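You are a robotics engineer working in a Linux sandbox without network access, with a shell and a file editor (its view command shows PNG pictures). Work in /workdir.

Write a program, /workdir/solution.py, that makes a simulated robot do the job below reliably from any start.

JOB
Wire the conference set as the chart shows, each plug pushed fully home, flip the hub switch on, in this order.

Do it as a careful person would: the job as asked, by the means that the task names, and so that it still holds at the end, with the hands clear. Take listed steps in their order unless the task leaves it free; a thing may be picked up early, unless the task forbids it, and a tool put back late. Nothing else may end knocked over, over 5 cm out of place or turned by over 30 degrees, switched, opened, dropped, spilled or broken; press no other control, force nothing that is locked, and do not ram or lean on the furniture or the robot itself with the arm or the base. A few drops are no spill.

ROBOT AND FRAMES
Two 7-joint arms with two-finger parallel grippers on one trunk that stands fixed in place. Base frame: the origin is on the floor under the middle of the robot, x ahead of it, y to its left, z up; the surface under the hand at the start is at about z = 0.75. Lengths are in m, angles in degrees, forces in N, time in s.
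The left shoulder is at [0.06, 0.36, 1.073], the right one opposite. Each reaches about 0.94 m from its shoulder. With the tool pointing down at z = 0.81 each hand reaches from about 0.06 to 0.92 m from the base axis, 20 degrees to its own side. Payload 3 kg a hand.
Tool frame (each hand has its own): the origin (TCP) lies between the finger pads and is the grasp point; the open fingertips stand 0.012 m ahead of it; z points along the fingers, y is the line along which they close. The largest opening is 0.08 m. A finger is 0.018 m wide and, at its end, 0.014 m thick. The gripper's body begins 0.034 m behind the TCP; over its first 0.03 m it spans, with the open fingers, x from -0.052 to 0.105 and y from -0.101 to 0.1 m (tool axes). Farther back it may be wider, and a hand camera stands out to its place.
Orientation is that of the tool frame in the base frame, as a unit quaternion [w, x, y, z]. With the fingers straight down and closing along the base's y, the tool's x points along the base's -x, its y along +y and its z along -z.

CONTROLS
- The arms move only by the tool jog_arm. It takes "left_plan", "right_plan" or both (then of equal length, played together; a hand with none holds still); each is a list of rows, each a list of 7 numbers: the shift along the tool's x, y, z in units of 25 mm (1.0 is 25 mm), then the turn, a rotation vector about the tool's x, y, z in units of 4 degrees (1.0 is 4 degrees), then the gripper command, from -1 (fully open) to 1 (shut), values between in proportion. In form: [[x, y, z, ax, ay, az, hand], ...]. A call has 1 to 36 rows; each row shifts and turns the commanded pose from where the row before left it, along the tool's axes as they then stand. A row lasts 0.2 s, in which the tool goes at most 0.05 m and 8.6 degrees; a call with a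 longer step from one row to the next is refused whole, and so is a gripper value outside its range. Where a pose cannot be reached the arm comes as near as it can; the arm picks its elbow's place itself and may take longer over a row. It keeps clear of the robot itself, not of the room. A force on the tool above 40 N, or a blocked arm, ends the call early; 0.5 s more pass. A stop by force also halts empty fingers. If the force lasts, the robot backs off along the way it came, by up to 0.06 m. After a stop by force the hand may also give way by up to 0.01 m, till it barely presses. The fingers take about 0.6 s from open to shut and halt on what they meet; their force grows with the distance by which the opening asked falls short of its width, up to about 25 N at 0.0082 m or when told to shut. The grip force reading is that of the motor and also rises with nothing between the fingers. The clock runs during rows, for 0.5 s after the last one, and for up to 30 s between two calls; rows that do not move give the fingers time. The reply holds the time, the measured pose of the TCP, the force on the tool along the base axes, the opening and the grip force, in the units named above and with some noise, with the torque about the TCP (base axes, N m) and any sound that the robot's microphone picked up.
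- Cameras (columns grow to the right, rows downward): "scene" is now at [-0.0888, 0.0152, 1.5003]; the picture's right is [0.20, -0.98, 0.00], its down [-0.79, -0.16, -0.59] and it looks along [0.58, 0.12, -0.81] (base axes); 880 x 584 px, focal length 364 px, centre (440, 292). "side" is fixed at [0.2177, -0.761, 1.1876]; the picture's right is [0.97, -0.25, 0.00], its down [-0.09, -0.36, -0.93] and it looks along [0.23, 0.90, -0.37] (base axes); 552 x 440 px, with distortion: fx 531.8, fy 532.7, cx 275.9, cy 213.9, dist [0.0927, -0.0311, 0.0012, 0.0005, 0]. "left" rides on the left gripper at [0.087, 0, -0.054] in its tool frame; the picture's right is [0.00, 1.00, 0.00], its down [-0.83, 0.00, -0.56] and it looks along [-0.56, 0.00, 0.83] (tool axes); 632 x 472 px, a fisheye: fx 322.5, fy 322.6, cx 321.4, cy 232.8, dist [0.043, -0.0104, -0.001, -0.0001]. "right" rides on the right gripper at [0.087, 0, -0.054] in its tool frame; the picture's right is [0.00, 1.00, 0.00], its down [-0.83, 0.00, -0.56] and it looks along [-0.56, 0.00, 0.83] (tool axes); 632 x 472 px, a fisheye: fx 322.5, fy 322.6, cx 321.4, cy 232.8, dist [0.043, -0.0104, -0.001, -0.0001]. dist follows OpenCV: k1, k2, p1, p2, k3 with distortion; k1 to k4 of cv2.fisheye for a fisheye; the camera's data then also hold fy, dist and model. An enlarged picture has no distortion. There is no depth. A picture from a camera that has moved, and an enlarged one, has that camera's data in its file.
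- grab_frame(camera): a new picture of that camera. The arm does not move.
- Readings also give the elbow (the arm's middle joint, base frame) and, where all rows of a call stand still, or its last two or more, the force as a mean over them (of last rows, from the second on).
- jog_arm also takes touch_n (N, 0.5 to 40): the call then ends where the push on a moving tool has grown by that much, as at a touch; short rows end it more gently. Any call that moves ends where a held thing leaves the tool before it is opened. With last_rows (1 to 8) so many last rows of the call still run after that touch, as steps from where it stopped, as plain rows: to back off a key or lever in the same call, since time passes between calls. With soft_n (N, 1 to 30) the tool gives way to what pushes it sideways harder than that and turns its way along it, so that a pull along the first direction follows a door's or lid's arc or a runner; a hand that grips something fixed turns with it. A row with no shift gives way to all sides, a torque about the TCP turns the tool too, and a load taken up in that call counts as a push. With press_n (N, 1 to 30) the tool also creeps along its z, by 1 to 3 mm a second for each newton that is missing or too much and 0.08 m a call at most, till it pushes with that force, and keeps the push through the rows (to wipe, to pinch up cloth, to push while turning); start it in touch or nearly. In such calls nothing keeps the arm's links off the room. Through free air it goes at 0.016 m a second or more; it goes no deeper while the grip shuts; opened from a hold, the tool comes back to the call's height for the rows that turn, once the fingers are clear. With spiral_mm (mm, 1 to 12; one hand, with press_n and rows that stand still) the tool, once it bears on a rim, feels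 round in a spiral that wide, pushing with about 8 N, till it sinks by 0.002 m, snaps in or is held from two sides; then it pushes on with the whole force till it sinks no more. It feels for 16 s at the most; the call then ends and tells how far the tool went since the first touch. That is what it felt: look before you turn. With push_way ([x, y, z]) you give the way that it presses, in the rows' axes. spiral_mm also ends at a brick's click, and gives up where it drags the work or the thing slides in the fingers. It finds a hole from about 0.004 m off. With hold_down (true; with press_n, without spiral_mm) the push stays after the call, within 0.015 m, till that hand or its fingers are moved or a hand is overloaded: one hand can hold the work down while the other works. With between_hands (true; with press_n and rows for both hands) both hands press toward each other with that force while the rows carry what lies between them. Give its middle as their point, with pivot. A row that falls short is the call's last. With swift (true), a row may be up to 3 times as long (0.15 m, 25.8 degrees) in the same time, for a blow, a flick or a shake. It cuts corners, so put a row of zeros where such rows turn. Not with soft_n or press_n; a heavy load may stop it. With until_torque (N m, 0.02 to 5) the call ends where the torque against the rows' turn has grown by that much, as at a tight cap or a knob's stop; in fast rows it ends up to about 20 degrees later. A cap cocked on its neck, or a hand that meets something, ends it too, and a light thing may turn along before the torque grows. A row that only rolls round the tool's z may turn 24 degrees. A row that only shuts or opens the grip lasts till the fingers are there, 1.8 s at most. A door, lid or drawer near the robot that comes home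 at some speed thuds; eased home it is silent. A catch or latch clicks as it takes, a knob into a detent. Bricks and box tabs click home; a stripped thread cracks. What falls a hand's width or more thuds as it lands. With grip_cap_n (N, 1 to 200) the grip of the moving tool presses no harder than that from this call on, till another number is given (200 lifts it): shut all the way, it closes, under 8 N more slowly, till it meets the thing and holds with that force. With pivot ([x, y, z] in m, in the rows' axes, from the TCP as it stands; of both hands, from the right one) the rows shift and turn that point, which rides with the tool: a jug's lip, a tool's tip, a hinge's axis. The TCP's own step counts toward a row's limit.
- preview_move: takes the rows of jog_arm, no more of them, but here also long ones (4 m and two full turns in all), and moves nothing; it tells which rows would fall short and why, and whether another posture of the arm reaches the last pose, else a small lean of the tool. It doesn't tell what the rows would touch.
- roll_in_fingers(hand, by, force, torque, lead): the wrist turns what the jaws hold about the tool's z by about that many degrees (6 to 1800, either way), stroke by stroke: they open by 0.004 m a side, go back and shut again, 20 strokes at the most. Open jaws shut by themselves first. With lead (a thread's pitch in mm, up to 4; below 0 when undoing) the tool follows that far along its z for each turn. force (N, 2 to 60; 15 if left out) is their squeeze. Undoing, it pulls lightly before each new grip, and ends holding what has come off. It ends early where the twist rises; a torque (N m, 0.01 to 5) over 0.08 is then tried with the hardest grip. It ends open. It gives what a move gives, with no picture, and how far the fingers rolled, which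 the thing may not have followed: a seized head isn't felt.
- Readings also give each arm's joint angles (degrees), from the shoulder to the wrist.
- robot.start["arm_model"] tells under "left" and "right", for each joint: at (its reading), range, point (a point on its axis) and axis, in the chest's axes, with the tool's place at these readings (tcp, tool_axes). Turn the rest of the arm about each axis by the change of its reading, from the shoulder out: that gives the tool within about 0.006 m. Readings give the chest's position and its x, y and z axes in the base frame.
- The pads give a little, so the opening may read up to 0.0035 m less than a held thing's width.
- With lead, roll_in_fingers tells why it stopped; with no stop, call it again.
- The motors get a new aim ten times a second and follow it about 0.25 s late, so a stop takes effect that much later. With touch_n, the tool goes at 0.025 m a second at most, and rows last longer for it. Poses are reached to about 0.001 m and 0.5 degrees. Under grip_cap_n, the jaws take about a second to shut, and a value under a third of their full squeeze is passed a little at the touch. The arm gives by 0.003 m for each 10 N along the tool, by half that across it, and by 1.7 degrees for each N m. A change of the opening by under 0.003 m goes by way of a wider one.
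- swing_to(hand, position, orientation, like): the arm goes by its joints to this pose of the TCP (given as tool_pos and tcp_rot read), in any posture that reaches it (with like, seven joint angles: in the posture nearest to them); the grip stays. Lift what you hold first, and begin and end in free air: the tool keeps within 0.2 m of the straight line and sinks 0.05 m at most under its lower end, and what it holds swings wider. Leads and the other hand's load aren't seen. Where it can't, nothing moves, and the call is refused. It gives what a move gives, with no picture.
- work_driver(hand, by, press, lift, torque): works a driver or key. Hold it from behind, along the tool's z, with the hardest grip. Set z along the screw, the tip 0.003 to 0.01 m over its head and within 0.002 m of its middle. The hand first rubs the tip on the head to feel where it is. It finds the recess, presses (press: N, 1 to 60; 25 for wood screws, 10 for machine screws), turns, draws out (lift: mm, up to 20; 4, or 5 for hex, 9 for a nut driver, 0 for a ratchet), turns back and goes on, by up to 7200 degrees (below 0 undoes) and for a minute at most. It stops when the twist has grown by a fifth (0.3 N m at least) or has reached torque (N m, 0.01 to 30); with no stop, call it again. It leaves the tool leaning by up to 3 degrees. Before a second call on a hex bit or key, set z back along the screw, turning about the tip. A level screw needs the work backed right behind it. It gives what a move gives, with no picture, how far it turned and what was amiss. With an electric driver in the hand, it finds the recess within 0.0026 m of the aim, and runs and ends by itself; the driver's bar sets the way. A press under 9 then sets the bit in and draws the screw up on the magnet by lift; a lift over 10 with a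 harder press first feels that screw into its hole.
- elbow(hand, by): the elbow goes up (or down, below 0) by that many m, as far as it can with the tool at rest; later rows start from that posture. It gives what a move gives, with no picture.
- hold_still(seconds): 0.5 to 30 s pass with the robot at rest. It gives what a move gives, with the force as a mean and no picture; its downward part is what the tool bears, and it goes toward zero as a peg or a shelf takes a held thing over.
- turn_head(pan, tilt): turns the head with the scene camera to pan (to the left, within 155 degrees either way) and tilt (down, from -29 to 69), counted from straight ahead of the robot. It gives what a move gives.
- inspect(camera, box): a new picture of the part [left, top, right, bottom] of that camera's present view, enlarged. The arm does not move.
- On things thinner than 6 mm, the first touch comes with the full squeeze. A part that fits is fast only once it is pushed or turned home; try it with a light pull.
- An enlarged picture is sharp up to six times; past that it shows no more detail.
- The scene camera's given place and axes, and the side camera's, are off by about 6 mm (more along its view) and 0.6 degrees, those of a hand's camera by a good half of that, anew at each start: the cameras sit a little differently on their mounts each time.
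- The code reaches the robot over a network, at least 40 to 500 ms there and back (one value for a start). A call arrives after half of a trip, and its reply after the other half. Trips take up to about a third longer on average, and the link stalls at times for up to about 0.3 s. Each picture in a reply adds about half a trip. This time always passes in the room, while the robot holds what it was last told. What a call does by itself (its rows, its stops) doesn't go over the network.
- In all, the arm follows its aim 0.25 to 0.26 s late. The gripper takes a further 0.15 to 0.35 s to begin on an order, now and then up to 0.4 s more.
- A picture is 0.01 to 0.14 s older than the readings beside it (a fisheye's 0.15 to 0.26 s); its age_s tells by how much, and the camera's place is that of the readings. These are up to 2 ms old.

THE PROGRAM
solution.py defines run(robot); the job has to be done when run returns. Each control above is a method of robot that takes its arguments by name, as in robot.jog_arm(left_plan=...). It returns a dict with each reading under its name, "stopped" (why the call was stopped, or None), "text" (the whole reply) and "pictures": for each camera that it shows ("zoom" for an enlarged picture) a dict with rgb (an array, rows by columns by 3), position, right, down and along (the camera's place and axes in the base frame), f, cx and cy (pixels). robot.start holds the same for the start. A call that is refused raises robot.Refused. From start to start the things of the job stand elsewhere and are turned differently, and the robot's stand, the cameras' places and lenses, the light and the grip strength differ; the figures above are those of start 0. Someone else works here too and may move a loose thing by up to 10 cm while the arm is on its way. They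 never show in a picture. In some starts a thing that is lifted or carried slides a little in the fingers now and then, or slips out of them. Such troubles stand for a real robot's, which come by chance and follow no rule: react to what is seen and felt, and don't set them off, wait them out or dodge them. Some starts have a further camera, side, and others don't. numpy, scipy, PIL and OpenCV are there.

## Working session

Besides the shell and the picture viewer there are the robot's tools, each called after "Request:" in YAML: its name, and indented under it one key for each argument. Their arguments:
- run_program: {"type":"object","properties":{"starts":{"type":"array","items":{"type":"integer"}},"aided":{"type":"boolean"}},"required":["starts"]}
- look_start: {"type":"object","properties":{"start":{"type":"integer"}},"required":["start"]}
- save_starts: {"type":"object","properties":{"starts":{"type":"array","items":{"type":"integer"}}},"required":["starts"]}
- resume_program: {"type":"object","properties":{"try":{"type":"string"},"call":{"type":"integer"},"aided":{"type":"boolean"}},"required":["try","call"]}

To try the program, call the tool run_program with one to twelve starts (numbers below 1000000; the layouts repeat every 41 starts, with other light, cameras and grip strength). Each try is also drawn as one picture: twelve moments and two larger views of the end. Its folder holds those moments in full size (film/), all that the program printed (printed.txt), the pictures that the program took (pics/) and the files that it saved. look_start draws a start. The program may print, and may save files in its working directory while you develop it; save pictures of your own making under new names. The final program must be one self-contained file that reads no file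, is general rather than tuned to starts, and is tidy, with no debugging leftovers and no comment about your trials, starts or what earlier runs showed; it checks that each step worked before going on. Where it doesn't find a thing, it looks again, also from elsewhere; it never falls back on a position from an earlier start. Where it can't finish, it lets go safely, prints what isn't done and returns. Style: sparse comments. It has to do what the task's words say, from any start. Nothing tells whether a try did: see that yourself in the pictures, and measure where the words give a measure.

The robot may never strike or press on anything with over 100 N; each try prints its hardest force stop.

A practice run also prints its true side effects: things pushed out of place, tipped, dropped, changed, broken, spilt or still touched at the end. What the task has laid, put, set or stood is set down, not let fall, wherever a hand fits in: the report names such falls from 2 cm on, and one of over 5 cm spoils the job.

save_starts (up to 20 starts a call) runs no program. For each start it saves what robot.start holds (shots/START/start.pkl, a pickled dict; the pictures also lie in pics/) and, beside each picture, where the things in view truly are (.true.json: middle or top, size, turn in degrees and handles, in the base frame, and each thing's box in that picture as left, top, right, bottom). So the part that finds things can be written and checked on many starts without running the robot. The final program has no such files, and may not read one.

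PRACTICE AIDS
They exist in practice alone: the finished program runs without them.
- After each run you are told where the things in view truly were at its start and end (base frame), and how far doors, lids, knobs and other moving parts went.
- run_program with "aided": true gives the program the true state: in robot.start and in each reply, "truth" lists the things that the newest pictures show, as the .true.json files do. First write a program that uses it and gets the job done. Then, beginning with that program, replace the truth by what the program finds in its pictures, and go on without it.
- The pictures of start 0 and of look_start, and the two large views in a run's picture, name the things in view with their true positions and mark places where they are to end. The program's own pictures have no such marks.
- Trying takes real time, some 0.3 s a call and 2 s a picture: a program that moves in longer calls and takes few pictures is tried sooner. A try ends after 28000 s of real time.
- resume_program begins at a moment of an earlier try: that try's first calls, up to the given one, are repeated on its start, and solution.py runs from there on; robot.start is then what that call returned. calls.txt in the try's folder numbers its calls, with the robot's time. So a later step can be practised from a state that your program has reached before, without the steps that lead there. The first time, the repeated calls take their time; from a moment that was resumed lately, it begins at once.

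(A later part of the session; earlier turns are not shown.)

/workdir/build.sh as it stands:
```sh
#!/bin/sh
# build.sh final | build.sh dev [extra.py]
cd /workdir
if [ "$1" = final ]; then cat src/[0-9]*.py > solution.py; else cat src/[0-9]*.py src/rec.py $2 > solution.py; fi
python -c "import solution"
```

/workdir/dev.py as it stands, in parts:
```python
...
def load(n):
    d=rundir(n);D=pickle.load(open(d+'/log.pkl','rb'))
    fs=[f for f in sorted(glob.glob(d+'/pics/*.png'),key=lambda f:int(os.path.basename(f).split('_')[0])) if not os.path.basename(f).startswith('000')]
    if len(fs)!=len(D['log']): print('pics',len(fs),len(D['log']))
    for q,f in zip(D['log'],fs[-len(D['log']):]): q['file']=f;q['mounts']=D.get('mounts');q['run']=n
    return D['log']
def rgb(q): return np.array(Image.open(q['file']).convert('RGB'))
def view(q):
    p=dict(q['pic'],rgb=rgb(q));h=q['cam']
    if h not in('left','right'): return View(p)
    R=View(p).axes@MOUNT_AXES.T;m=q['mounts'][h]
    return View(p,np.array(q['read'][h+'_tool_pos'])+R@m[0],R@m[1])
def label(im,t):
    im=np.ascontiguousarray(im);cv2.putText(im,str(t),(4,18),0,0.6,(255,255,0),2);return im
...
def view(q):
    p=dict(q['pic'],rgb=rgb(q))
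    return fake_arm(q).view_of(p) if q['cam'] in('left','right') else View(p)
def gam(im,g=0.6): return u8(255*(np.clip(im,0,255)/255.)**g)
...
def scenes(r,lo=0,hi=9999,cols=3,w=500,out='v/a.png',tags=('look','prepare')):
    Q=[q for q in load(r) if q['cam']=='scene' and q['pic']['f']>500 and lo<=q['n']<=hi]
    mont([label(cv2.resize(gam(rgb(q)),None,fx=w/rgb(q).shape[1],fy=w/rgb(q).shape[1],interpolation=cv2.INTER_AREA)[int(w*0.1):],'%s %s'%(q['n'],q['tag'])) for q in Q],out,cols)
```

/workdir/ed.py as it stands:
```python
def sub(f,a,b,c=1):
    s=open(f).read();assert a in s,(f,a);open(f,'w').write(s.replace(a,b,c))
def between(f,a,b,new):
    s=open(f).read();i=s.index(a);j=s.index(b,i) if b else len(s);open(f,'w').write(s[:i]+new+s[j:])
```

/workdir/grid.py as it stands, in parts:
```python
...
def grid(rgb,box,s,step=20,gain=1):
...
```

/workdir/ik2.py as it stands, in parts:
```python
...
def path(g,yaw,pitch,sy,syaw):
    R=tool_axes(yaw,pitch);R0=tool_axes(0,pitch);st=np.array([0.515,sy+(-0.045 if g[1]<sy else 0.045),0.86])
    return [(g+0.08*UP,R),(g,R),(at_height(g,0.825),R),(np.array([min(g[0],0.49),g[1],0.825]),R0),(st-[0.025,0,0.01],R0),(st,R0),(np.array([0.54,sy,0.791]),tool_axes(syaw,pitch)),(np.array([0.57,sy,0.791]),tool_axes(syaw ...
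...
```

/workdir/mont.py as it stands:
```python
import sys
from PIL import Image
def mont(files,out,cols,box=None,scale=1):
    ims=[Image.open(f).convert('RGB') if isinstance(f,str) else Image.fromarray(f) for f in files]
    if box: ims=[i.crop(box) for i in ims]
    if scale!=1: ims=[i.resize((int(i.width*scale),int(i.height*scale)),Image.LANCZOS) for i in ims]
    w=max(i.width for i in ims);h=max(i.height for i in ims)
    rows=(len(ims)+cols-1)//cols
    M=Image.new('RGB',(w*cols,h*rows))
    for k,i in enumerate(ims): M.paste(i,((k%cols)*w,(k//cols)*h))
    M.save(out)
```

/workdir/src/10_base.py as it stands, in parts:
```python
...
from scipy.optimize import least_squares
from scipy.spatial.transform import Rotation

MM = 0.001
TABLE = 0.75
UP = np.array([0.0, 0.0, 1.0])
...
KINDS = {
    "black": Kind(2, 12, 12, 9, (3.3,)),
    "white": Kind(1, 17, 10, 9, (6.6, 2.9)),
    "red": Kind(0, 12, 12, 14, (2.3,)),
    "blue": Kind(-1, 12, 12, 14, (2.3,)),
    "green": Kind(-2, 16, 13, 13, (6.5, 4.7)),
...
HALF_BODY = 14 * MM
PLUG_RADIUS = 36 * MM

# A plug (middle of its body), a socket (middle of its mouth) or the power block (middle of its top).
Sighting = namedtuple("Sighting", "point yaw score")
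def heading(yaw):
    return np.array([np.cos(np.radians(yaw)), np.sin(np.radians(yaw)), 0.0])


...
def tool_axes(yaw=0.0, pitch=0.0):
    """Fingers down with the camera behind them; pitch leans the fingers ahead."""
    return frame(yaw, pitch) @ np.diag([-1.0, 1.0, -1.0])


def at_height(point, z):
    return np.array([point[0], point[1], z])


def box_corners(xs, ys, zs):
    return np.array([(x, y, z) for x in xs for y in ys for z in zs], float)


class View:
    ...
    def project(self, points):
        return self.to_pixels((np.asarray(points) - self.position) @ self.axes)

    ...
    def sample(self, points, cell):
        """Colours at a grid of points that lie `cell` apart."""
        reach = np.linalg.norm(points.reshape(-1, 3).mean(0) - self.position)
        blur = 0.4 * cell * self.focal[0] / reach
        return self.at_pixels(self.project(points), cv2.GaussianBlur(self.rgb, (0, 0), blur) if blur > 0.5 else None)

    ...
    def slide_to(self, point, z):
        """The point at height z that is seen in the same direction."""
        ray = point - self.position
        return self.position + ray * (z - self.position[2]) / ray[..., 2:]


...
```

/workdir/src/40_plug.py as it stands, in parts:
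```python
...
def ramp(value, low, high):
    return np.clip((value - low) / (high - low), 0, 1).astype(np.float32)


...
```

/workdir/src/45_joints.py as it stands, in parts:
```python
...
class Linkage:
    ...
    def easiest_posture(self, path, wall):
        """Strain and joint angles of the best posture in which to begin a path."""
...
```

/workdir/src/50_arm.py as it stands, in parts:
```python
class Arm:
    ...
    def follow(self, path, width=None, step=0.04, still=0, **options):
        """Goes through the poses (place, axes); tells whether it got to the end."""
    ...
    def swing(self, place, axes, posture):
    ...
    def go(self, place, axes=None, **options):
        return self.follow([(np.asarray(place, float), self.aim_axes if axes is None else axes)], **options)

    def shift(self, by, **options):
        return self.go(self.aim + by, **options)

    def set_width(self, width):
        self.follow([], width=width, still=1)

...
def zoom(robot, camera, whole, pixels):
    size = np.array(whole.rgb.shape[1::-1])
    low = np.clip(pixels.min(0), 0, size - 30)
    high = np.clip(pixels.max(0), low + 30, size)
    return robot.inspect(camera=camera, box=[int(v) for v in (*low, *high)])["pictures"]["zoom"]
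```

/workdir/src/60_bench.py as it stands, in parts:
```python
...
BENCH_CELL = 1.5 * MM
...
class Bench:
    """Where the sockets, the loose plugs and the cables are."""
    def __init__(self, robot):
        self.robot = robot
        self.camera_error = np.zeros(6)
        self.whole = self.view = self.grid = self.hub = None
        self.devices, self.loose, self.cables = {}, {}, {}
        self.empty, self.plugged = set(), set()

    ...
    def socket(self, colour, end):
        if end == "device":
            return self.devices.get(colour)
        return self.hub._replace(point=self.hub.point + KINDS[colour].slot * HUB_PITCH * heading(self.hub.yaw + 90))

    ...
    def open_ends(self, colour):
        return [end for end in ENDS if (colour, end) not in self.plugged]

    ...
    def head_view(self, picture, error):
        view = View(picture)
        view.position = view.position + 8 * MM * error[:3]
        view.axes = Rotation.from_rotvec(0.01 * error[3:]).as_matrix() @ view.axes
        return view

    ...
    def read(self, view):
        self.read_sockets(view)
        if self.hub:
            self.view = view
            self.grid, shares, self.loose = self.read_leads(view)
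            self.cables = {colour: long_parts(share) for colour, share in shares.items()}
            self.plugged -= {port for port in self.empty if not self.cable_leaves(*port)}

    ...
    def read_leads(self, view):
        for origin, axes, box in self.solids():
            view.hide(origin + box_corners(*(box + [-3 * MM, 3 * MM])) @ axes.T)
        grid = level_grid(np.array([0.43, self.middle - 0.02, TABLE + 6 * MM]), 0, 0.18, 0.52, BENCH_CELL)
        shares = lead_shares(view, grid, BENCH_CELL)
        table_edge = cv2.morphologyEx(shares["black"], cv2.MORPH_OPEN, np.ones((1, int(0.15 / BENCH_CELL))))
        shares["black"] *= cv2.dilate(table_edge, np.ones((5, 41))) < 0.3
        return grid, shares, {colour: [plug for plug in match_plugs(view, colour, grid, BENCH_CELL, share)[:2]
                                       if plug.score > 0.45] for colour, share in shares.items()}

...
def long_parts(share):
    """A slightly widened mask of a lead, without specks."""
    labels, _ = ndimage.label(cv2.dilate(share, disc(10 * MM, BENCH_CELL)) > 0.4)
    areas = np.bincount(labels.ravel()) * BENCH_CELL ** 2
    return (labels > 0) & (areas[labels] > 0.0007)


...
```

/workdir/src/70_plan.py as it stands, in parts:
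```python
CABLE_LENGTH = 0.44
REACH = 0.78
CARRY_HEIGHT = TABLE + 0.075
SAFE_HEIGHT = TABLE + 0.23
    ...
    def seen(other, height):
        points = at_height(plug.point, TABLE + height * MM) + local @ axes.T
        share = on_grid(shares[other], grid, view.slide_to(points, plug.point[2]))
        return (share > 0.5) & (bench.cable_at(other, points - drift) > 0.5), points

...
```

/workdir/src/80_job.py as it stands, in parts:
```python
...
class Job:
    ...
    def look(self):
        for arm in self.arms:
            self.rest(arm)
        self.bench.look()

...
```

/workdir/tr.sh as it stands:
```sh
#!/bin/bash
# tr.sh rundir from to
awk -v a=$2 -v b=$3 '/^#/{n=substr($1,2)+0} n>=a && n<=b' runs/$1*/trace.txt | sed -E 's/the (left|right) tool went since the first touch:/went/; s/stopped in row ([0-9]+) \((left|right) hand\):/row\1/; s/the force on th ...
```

View /workdir/v/a.png

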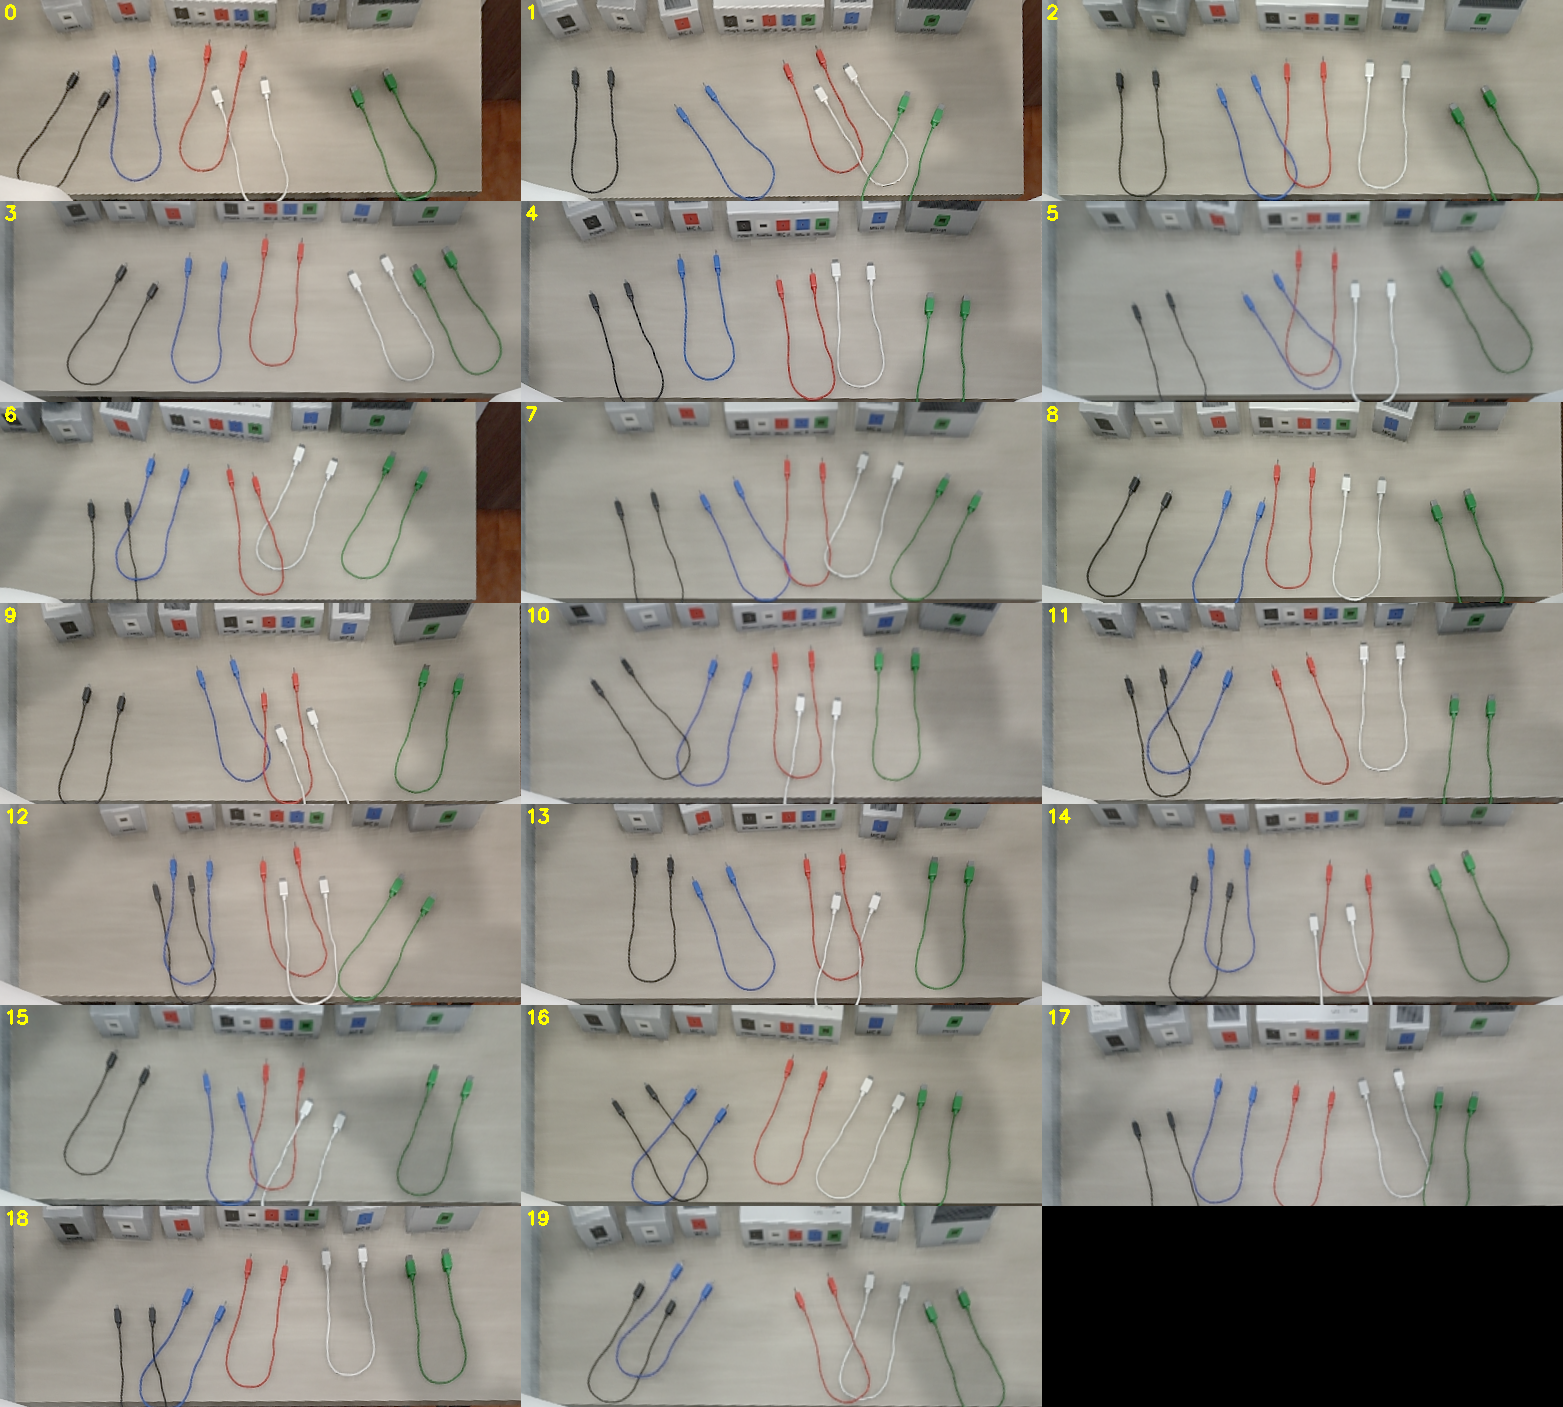

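```bash
cd /workdir && cat > t3.py <<'E'
exec(open('dev.py').read())
scenes('runs/015_start44',cols=3,w=560)
E
python t3.py; cat runs/015_start44/printed.txt | head -20
```

```text
18:red in | 36:red in | 56:bla in | 74:bla in | 92:whi in | 111:whi in | 133:gre~slide in | 151:gre in | 173:blu- 179:blu- 185:blu- 191:blu- 197:blu- 203:blu- ABORT
clock 328.2 calls 203
```

View /workdir/v/a.png

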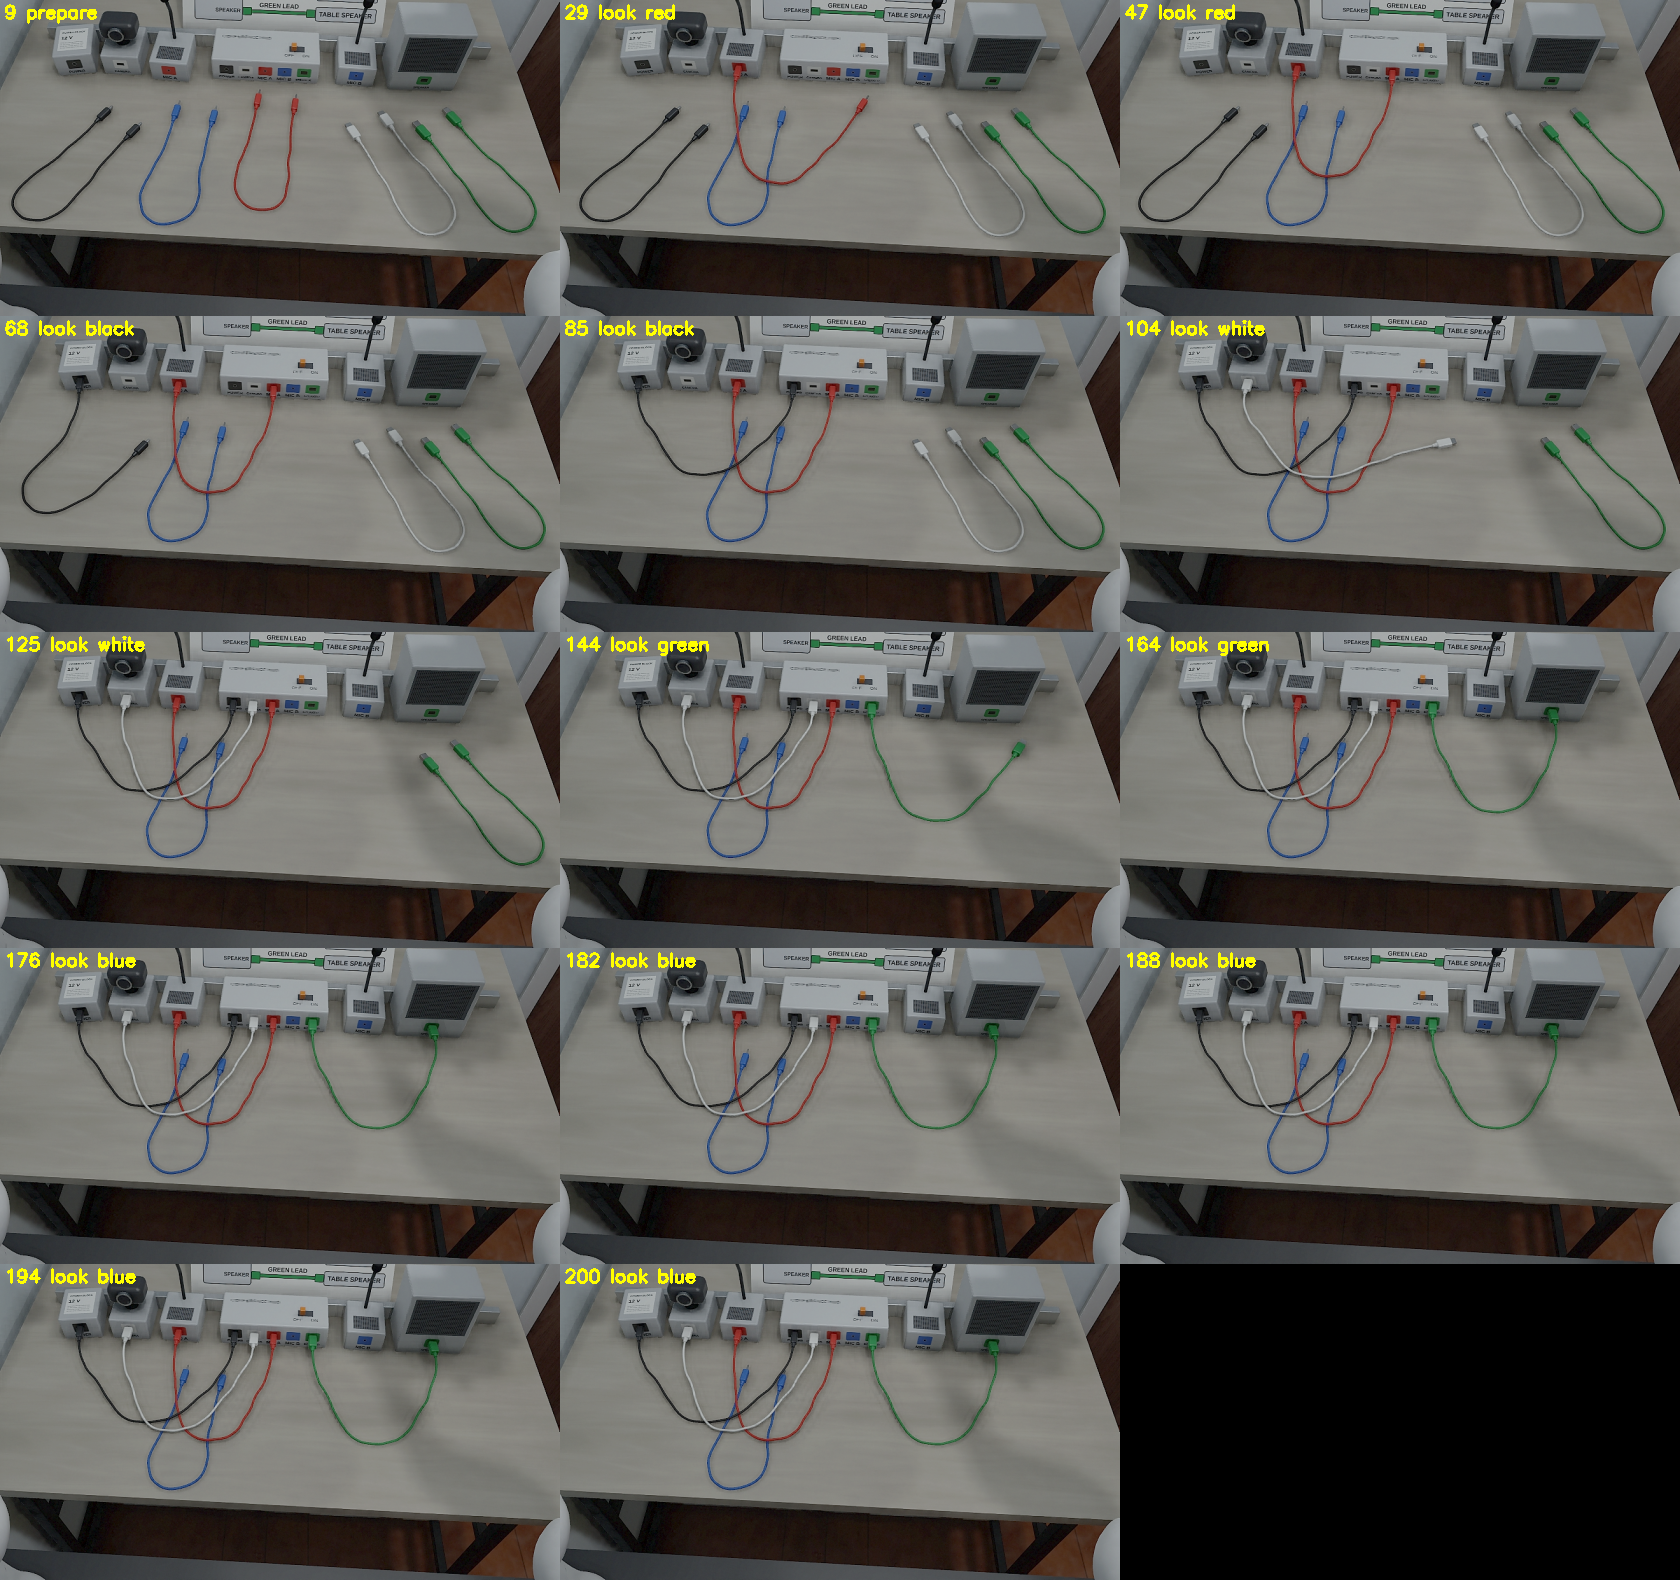

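```bash
cd /workdir && cat src/x2.py src/x3.py; sed -n 158,170p runs/015_start44/calls.txt | cut -c1-150; cat > mkres.py <<'E'
# mkres.py run call -> prints source of restore(job)
import pickle,sys,glob,numpy as np
D=pickle.load(open(glob.glob('runs/%s*'%sys.argv[1])[0]+'/log.pkl','rb'));n=int(sys.argv[2])
s=[s for s in D['states'] if s[0]<=n][-1]
import base64
print('''
def restore(job):
    import base64
    s,m=pickle.loads(base64.b64decode(%r))
    b=job.bench;b.plugged=set(s[1]);b.camera_error=s[2];b.hub=Sighting(*s[3]);b.devices={c:Sighting(*v) for c,v in s[4].items()}
    for a in job.arms: a.mount=m[a.side]
'''%base64.b64encode(pickle.dumps((s,D['mounts']))))
E
python mkres.py 015_start44 164 | cut -c1-150; python - <<'E'
exec(open('/workdir/dev.py').read())
L=load('runs/015_start44')
q=[q for q in L if q['n']==164][0]
for t in q['truth']:
    if 'blue' in t['name'] or 'table' in t['name']: print(t)
print(q['pic'],rgb(q).shape)
E
```

```text
LIMIT_BAD=9
def dev_work(job):
    L,R=job.arms;rb=job.robot
    job.rest(L)
    R.go([0.42,-0.15,1.36],tool_axes(72),width=0.03,step=0.048)
    rb.turn_head(pan=-18,tilt=8)
    w=View(rb.grab_frame(camera='scene')['pictures']['scene'])
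    for yaw in (72,140):
        R.go(R.aim,tool_axes(yaw),still=1)
        zoom(rb,'scene',w,w.project(R.position+box_corners([0],(-0.16,0.16),(-0.02,0.2))))
    R.follow([(np.array([0.45,-0.3,1.1]),tool_axes(0)),(np.array([0.50,-0.32,0.86]),tool_axes(0,16)),(np.array([0.53,-0.32,0.792]),tool_axes(0,16))],width=0.015,step=0.048)
    R.shift([0.06,0,0],step=0.004,touch_n=13)
    for y,p in ((-0.32,16),(-0.32,8),(-0.32,24),(-0.32,32),(-0.21,16),(-0.17,16)):
        R.follow([(np.array([0.535,R.aim[1],0.792]),tool_axes(0,p)),(np.array([0.54,y,0.792]),tool_axes(0,p))],step=0.02)
        R.shift([0.035,0,0],step=0.003,touch_n=2.5);print(y,p,R.position,R.joints.round(),R.reply['right_elbow'])
    R.go([0.52,-0.3,0.86],tool_axes(0,8),width=0.06,still=1)
    g=Sighting(np.array([0.59,-0.32,0.782]),0,0);print(find_socket(R.look(g.point,0.06),'green',g,0.03,0.02))
DEVICE_SHAPES['green']=[((9,88),(-70,70),(0,150))]
del HOLDS[25]
def dev_work(job):
    job.prepare()
    job.wire_lead('black')
    job.wire_lead('green')
    job.switch_on()
158 254.9 s inspect
159 257.2 s jog_arm
160 260.6 s jog_arm
161 261.8 s jog_arm
162 264.3 s jog_arm
163 268.6 s swing_to
164 268.7 s inspect
165 272.9 s swing_to
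166 274.3 s jog_arm
167 274.4 s inspect
168 276.5 s jog_arm
169 277.3 s jog_arm
170 280.3 s jog_arm

def restore(job):
    import base64
    s,m=pickle.loads(base64.b64decode(b'gASV3AQAAAAAAAAoS6SPlCiMBWdyZWVulIwDaHVilIaUjANyZWSUjAZkZXZpY2WUhpRoBGgChpSMBXdoaXRllGgChpRoAWgFhpSMBWJsYWNrlG
    b=job.bench;b.plugged=set(s[1]);b.camera_error=s[2];b.hub=Sighting(*s[3]);b.devices={c:Sighting(*v) for c,v in s[4].items()}
    for a in job.arms: a.mount=m[a.side]

{'name': 'blue lead', 'centre': [0.363, 0.157, 0.752], 'corners': [[0.283, 0.129, 0.752], [0.471, 0.108, 0.756], [0.48, 0.179, 0.756], [0.285, 0.196, 0.752]], 'top_z': 0.756}
{'name': 'blue plug', 'centre': [0.503, 0.176, 0.756], 'size': [0.012, 0.012, 0.051], 'yaw': -97.0, 'tilt': 90, 'foot_top_z': [0.75, 0.762]}
{'name': 'blue plug', 'centre': [0.494, 0.105, 0.756], 'size': [0.012, 0.012, 0.051], 'yaw': -97.0, 'tilt': 90, 'foot_top_z': [0.75, 0.762]}
{'position': array([-0.0854,  0.0042,  1.5029]), 'right': array([ 0.0532, -0.9986,  0.    ]), 'down': array([-0.7866, -0.0419, -0.6161]), 'along': array([ 0.6152,  0.0328, -0.7877]), 'f': 795.1, 'cx': 422.3, 'cy': 277.9, 'age_s': 0.11} (584, 880, 3)
```

```bash
cd /workdir && cat > src/65_trace.py <<'E'

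def trace_lead(bench, colour):
    """Points 5 mm apart along a lead, from a loose plug to its other end; None if it isn't seen."""
    points, own = bench.grid[::2, ::2], (bench.shares[colour] * bench.cables[colour])[::2, ::2]
    cover = sum(bench.cables.values())[::2, ::2] > 0
    cost = 1 + (1 - ramp(own, 0.1, 0.6)) * np.where(cover, 5, 30)
    nodes = np.arange(cost.size).reshape(cost.shape)
    pairs = np.hstack([[a.ravel(), b.ravel()] for a, b in (
        (nodes[1:], nodes[:-1]), (nodes[:, 1:], nodes[:, :-1]),
        (nodes[1:, 1:], nodes[:-1, :-1]), (nodes[1:, :-1], nodes[:-1, 1:]))])
    points, own, cost = points.reshape(-1, 3), own.ravel() > 0.4, cost.ravel()
    if own.sum() < 20:
        return None
    lengths = np.linalg.norm(np.subtract(*points[pairs]), axis=1)
    graph = coo_matrix((lengths * cost[pairs].mean(0), tuple(pairs)), (cost.size,) * 2).tocsr()

    def farthest(sources, limit):
        return np.nan_to_num(dijkstra(graph, False, sources, limit=limit, min_only=True), posinf=0).__mul__(own).argmax()

    known = [plug.point for plug in bench.loose[colour][:len(bench.open_ends(colour))]]
    known += [bench.view.slide_to(bench.socket(*port).point - HALF_BODY * heading(bench.socket(*port).yaw), points[0, 2])
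              for port in bench.plugged if port[0] == colour]
    ends = [np.linalg.norm(points - point, axis=1).argmin() for point in known]
    while len(ends) < 2:
        ends.insert(0, farthest(ends or [nodes.ravel()[own][own.sum() // 2]], 2 * CABLE_LENGTH))
    middle = farthest(ends, CABLE_LENGTH)
    before = dijkstra(graph, False, middle, return_predecessors=True)[1]
    halves = [[end] for end in ends]
    for half in halves:
        while half[-1] != middle:
            half.append(before[half[-1]])
    line = ndimage.gaussian_filter1d(points[halves[0] + halves[1][-2::-1]], 2.5, axis=0, mode="nearest")
    run = np.r_[0, np.cumsum(np.linalg.norm(np.diff(line, axis=0), axis=1))]
    return np.column_stack([np.interp(np.arange(0, run[-1], 5 * MM), run, axis) for axis in line.T])

E
python - <<'E'
import sys;sys.path.insert(0,'/workdir')
from ed import *
sub('src/10_base.py','from scipy.spatial','from scipy.sparse import coo_matrix\nfrom scipy.sparse.csgraph import dijkstra\nfrom scipy.spatial')
sub('src/10_base.py','PLUG_RADIUS = 36 * MM\n','PLUG_RADIUS = 36 * MM\nCABLE_LENGTH = 0.44\n')
sub('src/70_plan.py','CABLE_LENGTH = 0.44\n','\n')
sub('src/60_bench.py','self.devices, self.loose, self.cables = {}, {}, {}','self.devices, self.loose, self.shares, self.cables = {}, {}, {}, {}')
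sub('src/60_bench.py','''self.grid, shares, self.loose = self.read_leads(view)
            self.cables = {colour: long_parts(share) for colour, share in shares.items()}''','''self.grid, self.shares, self.loose = self.read_leads(view)
            self.cables = {colour: long_parts(share) for colour, share in self.shares.items()}''')
sub('src/60_bench.py','np.array([0.43, self.middle - 0.02, TABLE + 6 * MM]), 0, 0.18,','np.array([0.41, self.middle - 0.02, TABLE + 6 * MM]), 0, 0.2,')
E
cat >> dev.py <<'E'
def bench_at(run,n):
    d=glob.glob('runs/%s*'%run)[0];L=load(d);D=pickle.load(open(d+'/log.pkl','rb'))
    q=[q for q in L if q['cam']=='scene' and q['pic']['f']>500 and q['n']<=n][-1]
    b=Bench(None);S=[s for s in D.get('states',[]) if s[0]<=n]
    if S and S[-1][3]:
        s=S[-1];b.plugged=set(s[1]);b.camera_error=s[2];b.hub=Sighting(*s[3]);b.devices={c:Sighting(*v) for c,v in s[4].items()}
    b.read(b.head_view(dict(q['pic'],rgb=rgb(q)),b.camera_error));b.truth=q['truth']
    return b
def bench_im(b,s=1):
    im=b.view.sample(b.grid,BENCH_CELL);im=gam(im*100/np.median(im))[::-1,::-1]
    im=cv2.resize(im,None,fx=s,fy=s,interpolation=cv2.INTER_AREA)
    px=lambda p:((b.grid[-1,-1]-p)[...,1::-1]/BENCH_CELL*s).round().astype(np.int32)
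    return im,px
E
cat > t3.py <<'E'
exec(open('dev.py').read())
ims=[]
for r,n in [('015_start44',164),('015_start44',104),('015_start0',12),('015_start0',999),('015_start11',12),('015_start11',999),('014_start7',12),('012_start43',12)]:
    b=bench_at(r,n);im,px=bench_im(b);o=[]
    t=time.time()
    for c in KINDS:
        l=trace_lead(b,c)
        if l is None: o.append(None);continue
        o.append(len(l)*5)
        for p in px(l[::3]): cv2.circle(im,tuple(map(int,p)),1,(255,255,0),-1)
    print(r,n,o,time.time()-t);ims.append(im)
mont(ims,'v/a.png',2)
E
python t3.py
```

```text
015_start44 164 [2080, 2005, 1990, 510, 1300] 0.09383344650268555
015_start44 104 [2290, 530, 1965, 510, 505] 0.09010672569274902
015_start0 12 [575, 510, 515, 515, 515] 0.09128236770629883
015_start0 999 [540, 1920, 1790, 510, 1355] 0.08709859848022461
015_start11 12 [550, 520, 515, 505, 500] 0.09647440910339355
015_start11 999 [510, 1950, 610, 1595, 1440] 0.09240365028381348
014_start7 12 [445, 510, 510, 510, 510] 0.10143899917602539Traceback (most recent call last):
  File "/workdir/t3.py", line 4, in <module>
    b=bench_at(r,n);im,px=bench_im(b);o=[]
  File "<string>", line 47, in bench_at
  File "<string>", line 8, in load
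EOFError: Ran out of input
```

View /workdir/v/a.png

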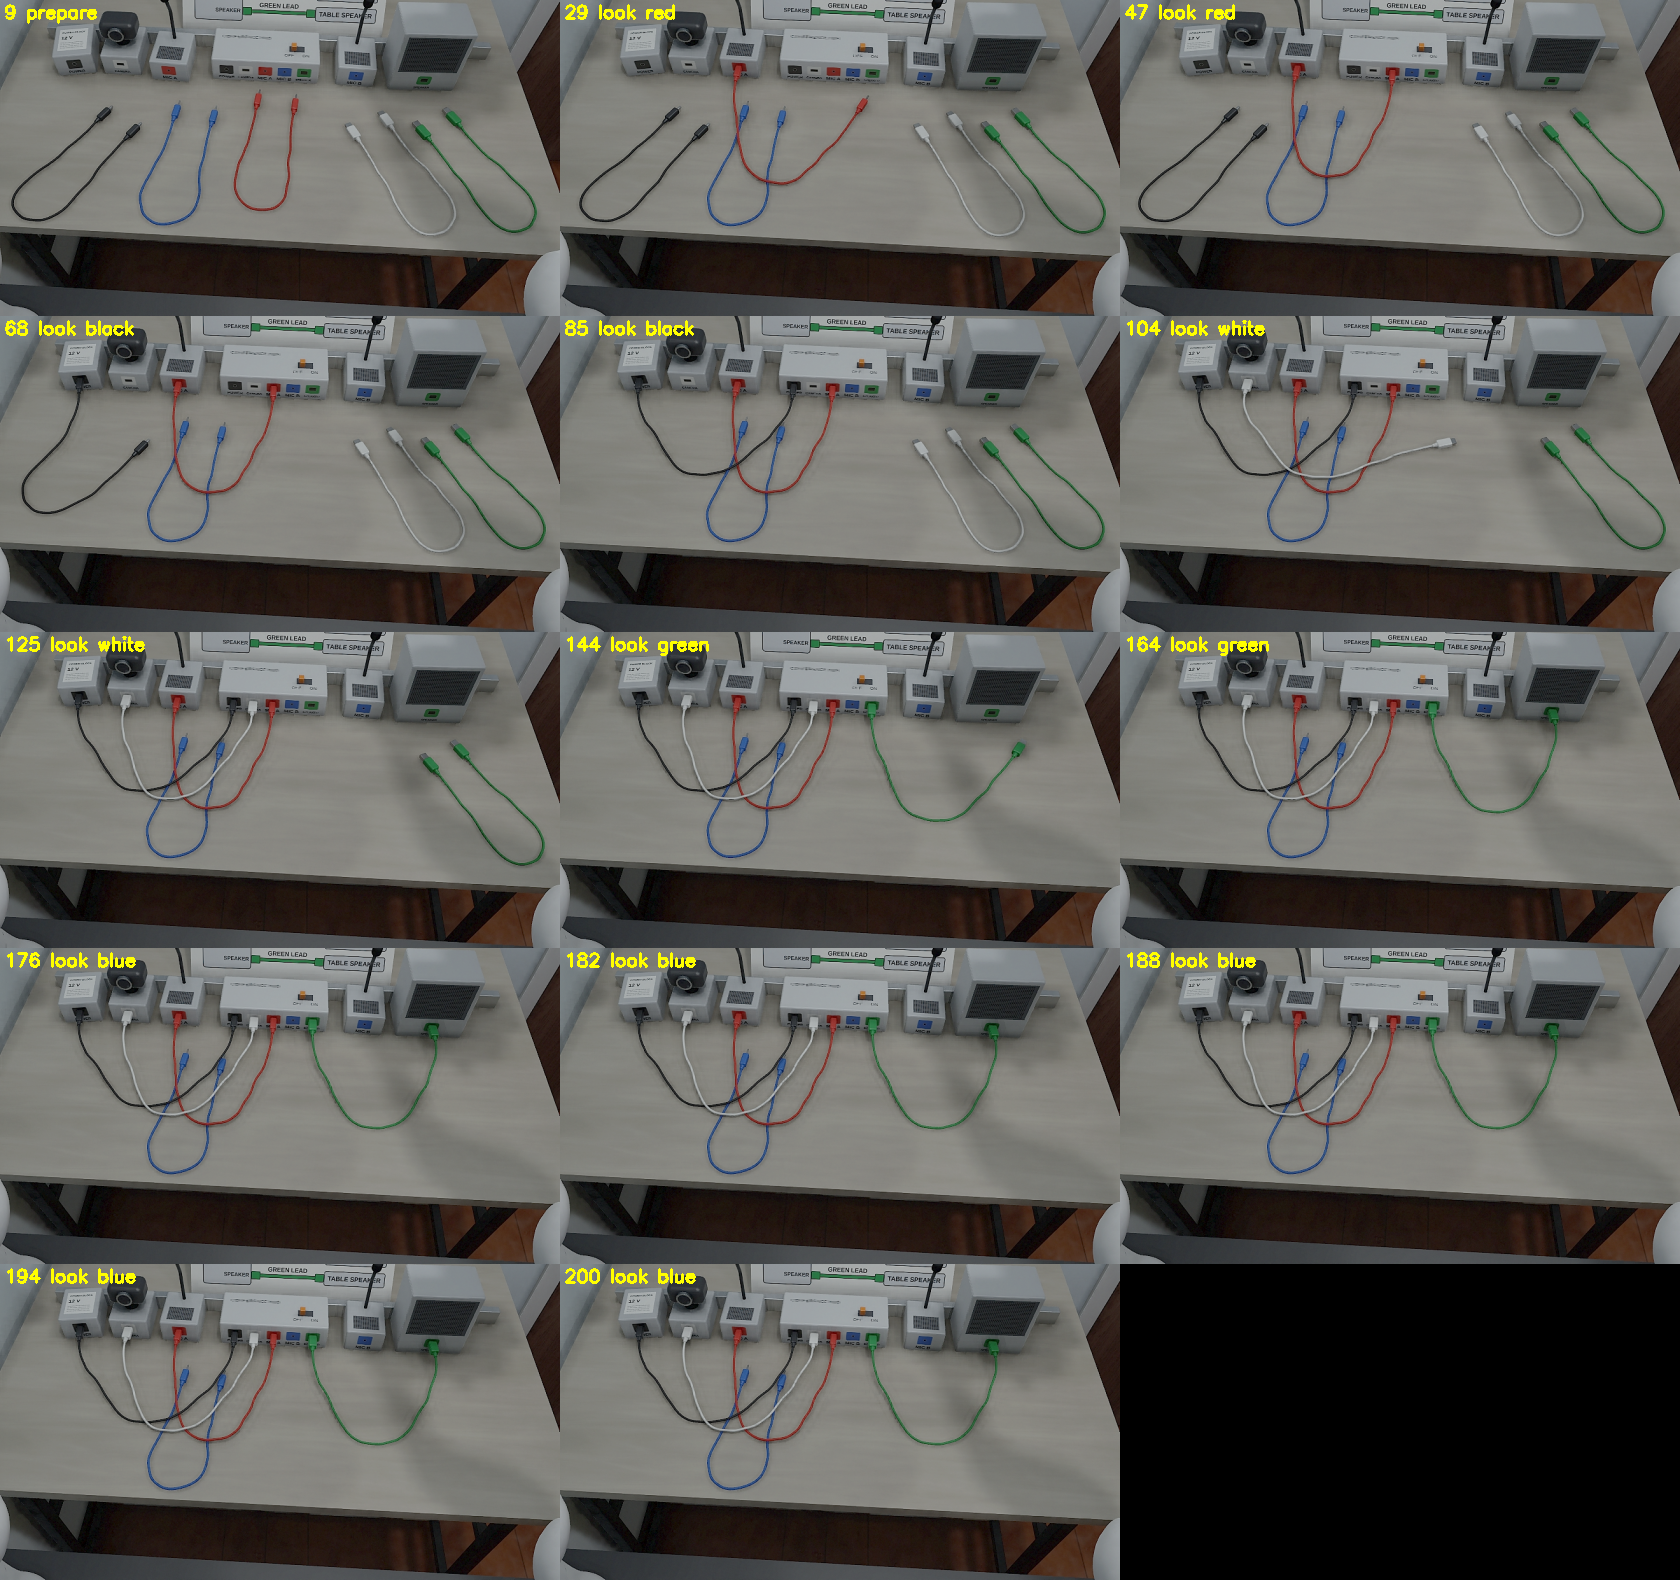

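```bash
cd /workdir && python - <<'E'
import sys;sys.path.insert(0,'/workdir')
from ed import *
sub('src/65_trace.py','''        return np.nan_to_num(dijkstra(graph, False, sources, limit=limit, min_only=True), posinf=0).__mul__(own).argmax()''','''        far = dijkstra(graph, False, sources, min_only=True)
        return np.where(own & (far < limit), far, -1).argmax()''')
sub('src/65_trace.py','''    known += [bench.view.slide_to(bench.socket(*port).point - HALF_BODY * heading(bench.socket(*port).yaw), points[0, 2])
              for port in bench.plugged if port[0] == colour]
    ends = [np.linalg.norm(points - point, axis=1).argmin() for point in known]''','''    known += [bench.view.slide_to(bench.socket(*port).point - [0.05, 0, 0], points[0, 2])
              for port in bench.plugged if port[0] == colour]
    ends = [(np.linalg.norm(points - point, axis=1) + ~own).argmin() for point in known]''')
E
sed -i "s/,('012_start43',12)//" t3.py; python t3.py
python mkres.py 015_start44 164 > src/x4.py; cat >> src/x4.py <<'E'
def snap(job):
    b=job.bench
    zoom(job.robot,'scene',b.whole,b.whole.project(box_corners((0.15,0.68),(-0.4,0.4),[TABLE])))
def dev_work(job):
    restore(job);b=job.bench;job.look();R=job.arms[1]
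    print(list(job.robot.start['pictures']))
    l=trace_lead(b,'blue');i=len(l)//2;t=l[i+2]-l[i-2];yaw=np.degrees(np.arctan2(t[1],t[0]))%180
    p=at_height(l[i],TABLE+0.0126);ax=tool_axes(yaw);print(p,yaw)
    s,post=R.linkage.easiest_posture([(at_height(p,SAFE_HEIGHT),ax),(p,ax),(p+[-0.1,0,0.2],ax),(np.array([0.45,-0.18,1.03]),ax),(np.array([0.3,-0.18,0.77]),ax)],b.wall);print(s,post)
    R.swing(at_height(p,SAFE_HEIGHT),ax,post);R.go(p+0.07*UP,ax,width=0.025,still=1)
    job.robot.grab_frame(camera='right')
    R.go(p+0.015*UP,step=0.02)
    R.follow([(p+z*MM*UP,ax) for z in np.r_[4,3,2,np.arange(1.2,-4,-0.8)]],step=0.003,touch_n=3)
    R.shift(MM*UP);R.set_width(0)
    job.robot.grab_frame(camera='right')
    for d in ([-0.06,0,0.04],[-0.04,0,0.06],[0,0,0.08],[0.03,-0.03,0.12]):
        R.shift(d,step=0.012);snap(job)
    R.go([0.47,-0.18,R.aim[2]],tool_axes(90),step=0.015,still=5);snap(job);job.robot.grab_frame(camera='right');job.robot.grab_frame(camera='left')
    for q in ([0.45,-0.18,0.98],[0.40,-0.18,0.92],[0.34,-0.18,0.85],[0.29,-0.18,0.768]):
        R.go(q,step=0.012);snap(job)
    R.set_width(0.02);job.look()
E
./build.sh dev src/x4.py
```

```text
015_start44 164 [545, 470, 475, 510, 475] 0.1614396572113037
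015_start44 104 [625, 505, 470, 510, 505] 0.11581134796142578
015_start0 12 [575, 510, 515, 515, 515] 0.1189267635345459
015_start0 999 [645, 515, 410, 510, 475] 0.11631202697753906
015_start11 12 [550, 520, 515, 505, 500] 0.12045049667358398
015_start11 999 [510, 480, 610, 395, 430] 0.12211275100708008
014_start7 12 [445, 510, 510, 510, 510] 0.1173245906829834
```

Request:
resume_program:
  try: "015_start44"
  call: 163
  aided: true

```text
start 44: the program ran to its end; ended at 321 s after 35 calls; force stops 0; side effects: none; picture: runs/016_start44/film.png
truly, at the start (base frame, m): black lead middle [0.351, 0.347, 0.752]; black plug middle [0.486, 0.31, 0.756], turned -120.0 degrees; black plug middle [0.45, 0.248, 0.756], turned -120.0 degrees; white lead middle [0.369, -0.249, 0.752]; white plug middle [0.473, -0.156, 0.755], turned -63.0 degrees; white plug middle [0.505, -0.221, 0.755], turned -63.0 degrees; red lead middle [0.4, 0.003, 0.752]; red plug middle [0.541, 0.024, 0.756], turned -96.0 degrees; red plug middle [0.533, -0.048, 0.756], turned -96.0 degrees; blue lead middle [0.363, 0.157, 0.752]; blue plug middle [0.503, 0.176, 0.756], turned -97.0 degrees; blue plug middle [0.494, 0.105, 0.756], turned -97.0 degrees; green lead middle [0.381, -0.384, 0.752]; green plug middle [0.482, -0.284, 0.756], turned -60.0 degrees; green plug middle [0.518, -0.347, 0.756], turned -60.0 degrees; hub switch middle [0.629, -0.041, 0.814], slid to 0.0 (shut 0.0, open 0.012)
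truly, at the end (base frame, m): black lead middle [0.461, 0.232, 0.764]; black plug middle [0.575, 0.389, 0.782], turned -79.0 degrees; black plug middle [0.579, 0.089, 0.782], turned -90.0 degrees; white lead middle [0.401, 0.201, 0.759]; white plug middle [0.579, 0.297, 0.782], turned -90.0 degrees; white plug middle [0.418, 0.004, 0.755], turned -146.0 degrees; red lead middle [0.449, 0.111, 0.762]; red plug middle [0.58, 0.198, 0.782], turned -91.0 degrees; red plug middle [0.581, 0.013, 0.782], turned -90.0 degrees; blue lead middle [0.328, -0.181, 0.761]; blue plug middle [0.458, -0.14, 0.756], turned -106.0 degrees; blue plug middle [0.459, -0.221, 0.756], turned -77.0 degrees; green lead middle [0.452, -0.18, 0.762]; green plug middle [0.579, -0.063, 0.782], turned -90.0 degrees; green plug middle [0.579, -0.297, 0.782], turned -88.0 degrees; hub switch middle [0.63, -0.042, 0.814], slid to 0.0 (shut 0.0, open 0.012)
truly, parts that move: hub switch slides from 0 (shut) to 12 (open) mm: 0 at the start, 0 to 0 on the way, 0 at the end
[]
[0.271  0.1694 0.7626] 82.07643142604354
inf [ -69.7307  -65.6872   99.2148   85.8749 -115.3712  -83.6054  128.0084]
Not done: white lead at the hub, blue lead at the device, blue lead at the hub, hub switch
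clock 321.2 calls 35
```

```bash
cd /workdir && ./tr.sh 016 0 99; python - <<'E'
exec(open('/workdir/dev.py').read())
L=load(16)[1:]
mont([label(cv2.resize(gam(rgb(q)),(440,292),interpolation=cv2.INTER_AREA),q['n']) for q in L],'v/a.png',4)
E
```

```text
 > bench 3 plugged 7 empty 5 [0, 1, 0, 2, 0]
#4 273.3 r [270.4 169.2 979.7] F [-0.7, 0.9, 0.1] w 0.0233 [ 33 12 37 120 -10 51 -7] e-245 
#5 274.9 r [271.4 168. 832.9] F [0.6, -0.5, -0.6] w 0.0254 [ 37 29 30 122 -26 34 4] e-194 
#7 276.3 r [269. 169. 778.4] F [-0.9, -0.3, 0.3] w 0.0254 [ 41 36 25 120 -31 30 7] e-170 
#8 279.3 r [271.2 170.5 762.4] F [-0.2, 0.3, 0.1] w 0.0254 [ 42 39 24 119 -32 28 8] e-162 touch
#9 280.1 r [270.2 169.4 763.5] F [0.0, 0.2, 0.0] w 0.0254 [ 42 38 24 119 -32 28 8] e-164 
#10 281.4 r [270.3 169.4 763.5] F [0.3, 0.0, 0.6] w 0.003 [ 42 38 24 119 -32 28 8] e-164 
#12 283.5 r [209.9 170.1 802.7] F [0.1, 0.5, -0.8] w 0.003 [ 44 31 28 125 -29 30 12] e-175 
#14 285.8 r [170.6 167.9 862.8] F [0.0, 0.1, -0.1] w 0.0032 [ 42 22 35 129 -22 35 11] e-205 
#16 288.0 r [169.8 169.7 942. ] F [0.8, -0.4, -0.4] w 0.0032 [ 38 12 41 128 -11 44 4] e-240 
#18 291.0 r [ 201.7 139.8 1063.7] F [0.1, 0.7, -1.0] w 0.0032 [ 33 -6 40 125 4 59 -11] e-299 
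#20 298.4 r [ 468.6 -183.4 1064. ] F [-0.2, -0.7, -0.3] w 0.0032 [ 18 -17 6 138 2 59 -68] e-355 
#24 301.2 r [ 448.7 -182.2 981.8] F [0.2, -0.9, -0.6] w 0.0032 [ 18 -13 7 148 2 45 -66] e-349 
#26 303.4 r [ 399.2 -180.7 920.6] F [0.2, -0.2, 0.0] w 0.003 [ 20 -13 9 158 3 34 -64] e-344 
#28 305.8 r [ 339. -184.3 849.6] F [-0.7, 0.7, 0.6] w 0.003 [ 22 -7 12 169 3 18 -60] e-329 
#30 308.4 r [ 288.5 -182.7 769.5] F [-0.4, -0.2, 0.3] w 0.003 [ 40 12 -9 171 -24 -4 -34] e-274 
#32 309.8 r [ 288.5 -182.7 769.5] F [-0.3, -0.5, -0.2] w 0.0205 [ 40 12 -9 171 -24 -4 -34] e-274 
#33 315.7 r rise [ 291.4 -184.3 979.1] F [0.4, -0.9, 0.3] w 0.0205 
#34 321.2 r rest [ 450.3 -336.2 1220.2] F [0.1, 0.9, -0.1] w 0.0205 [ 1 -30 2 126 1 84 3] e-359 
 > bench 35 plugged 7 empty 5 [0, 1, 0, 2, 0]
```

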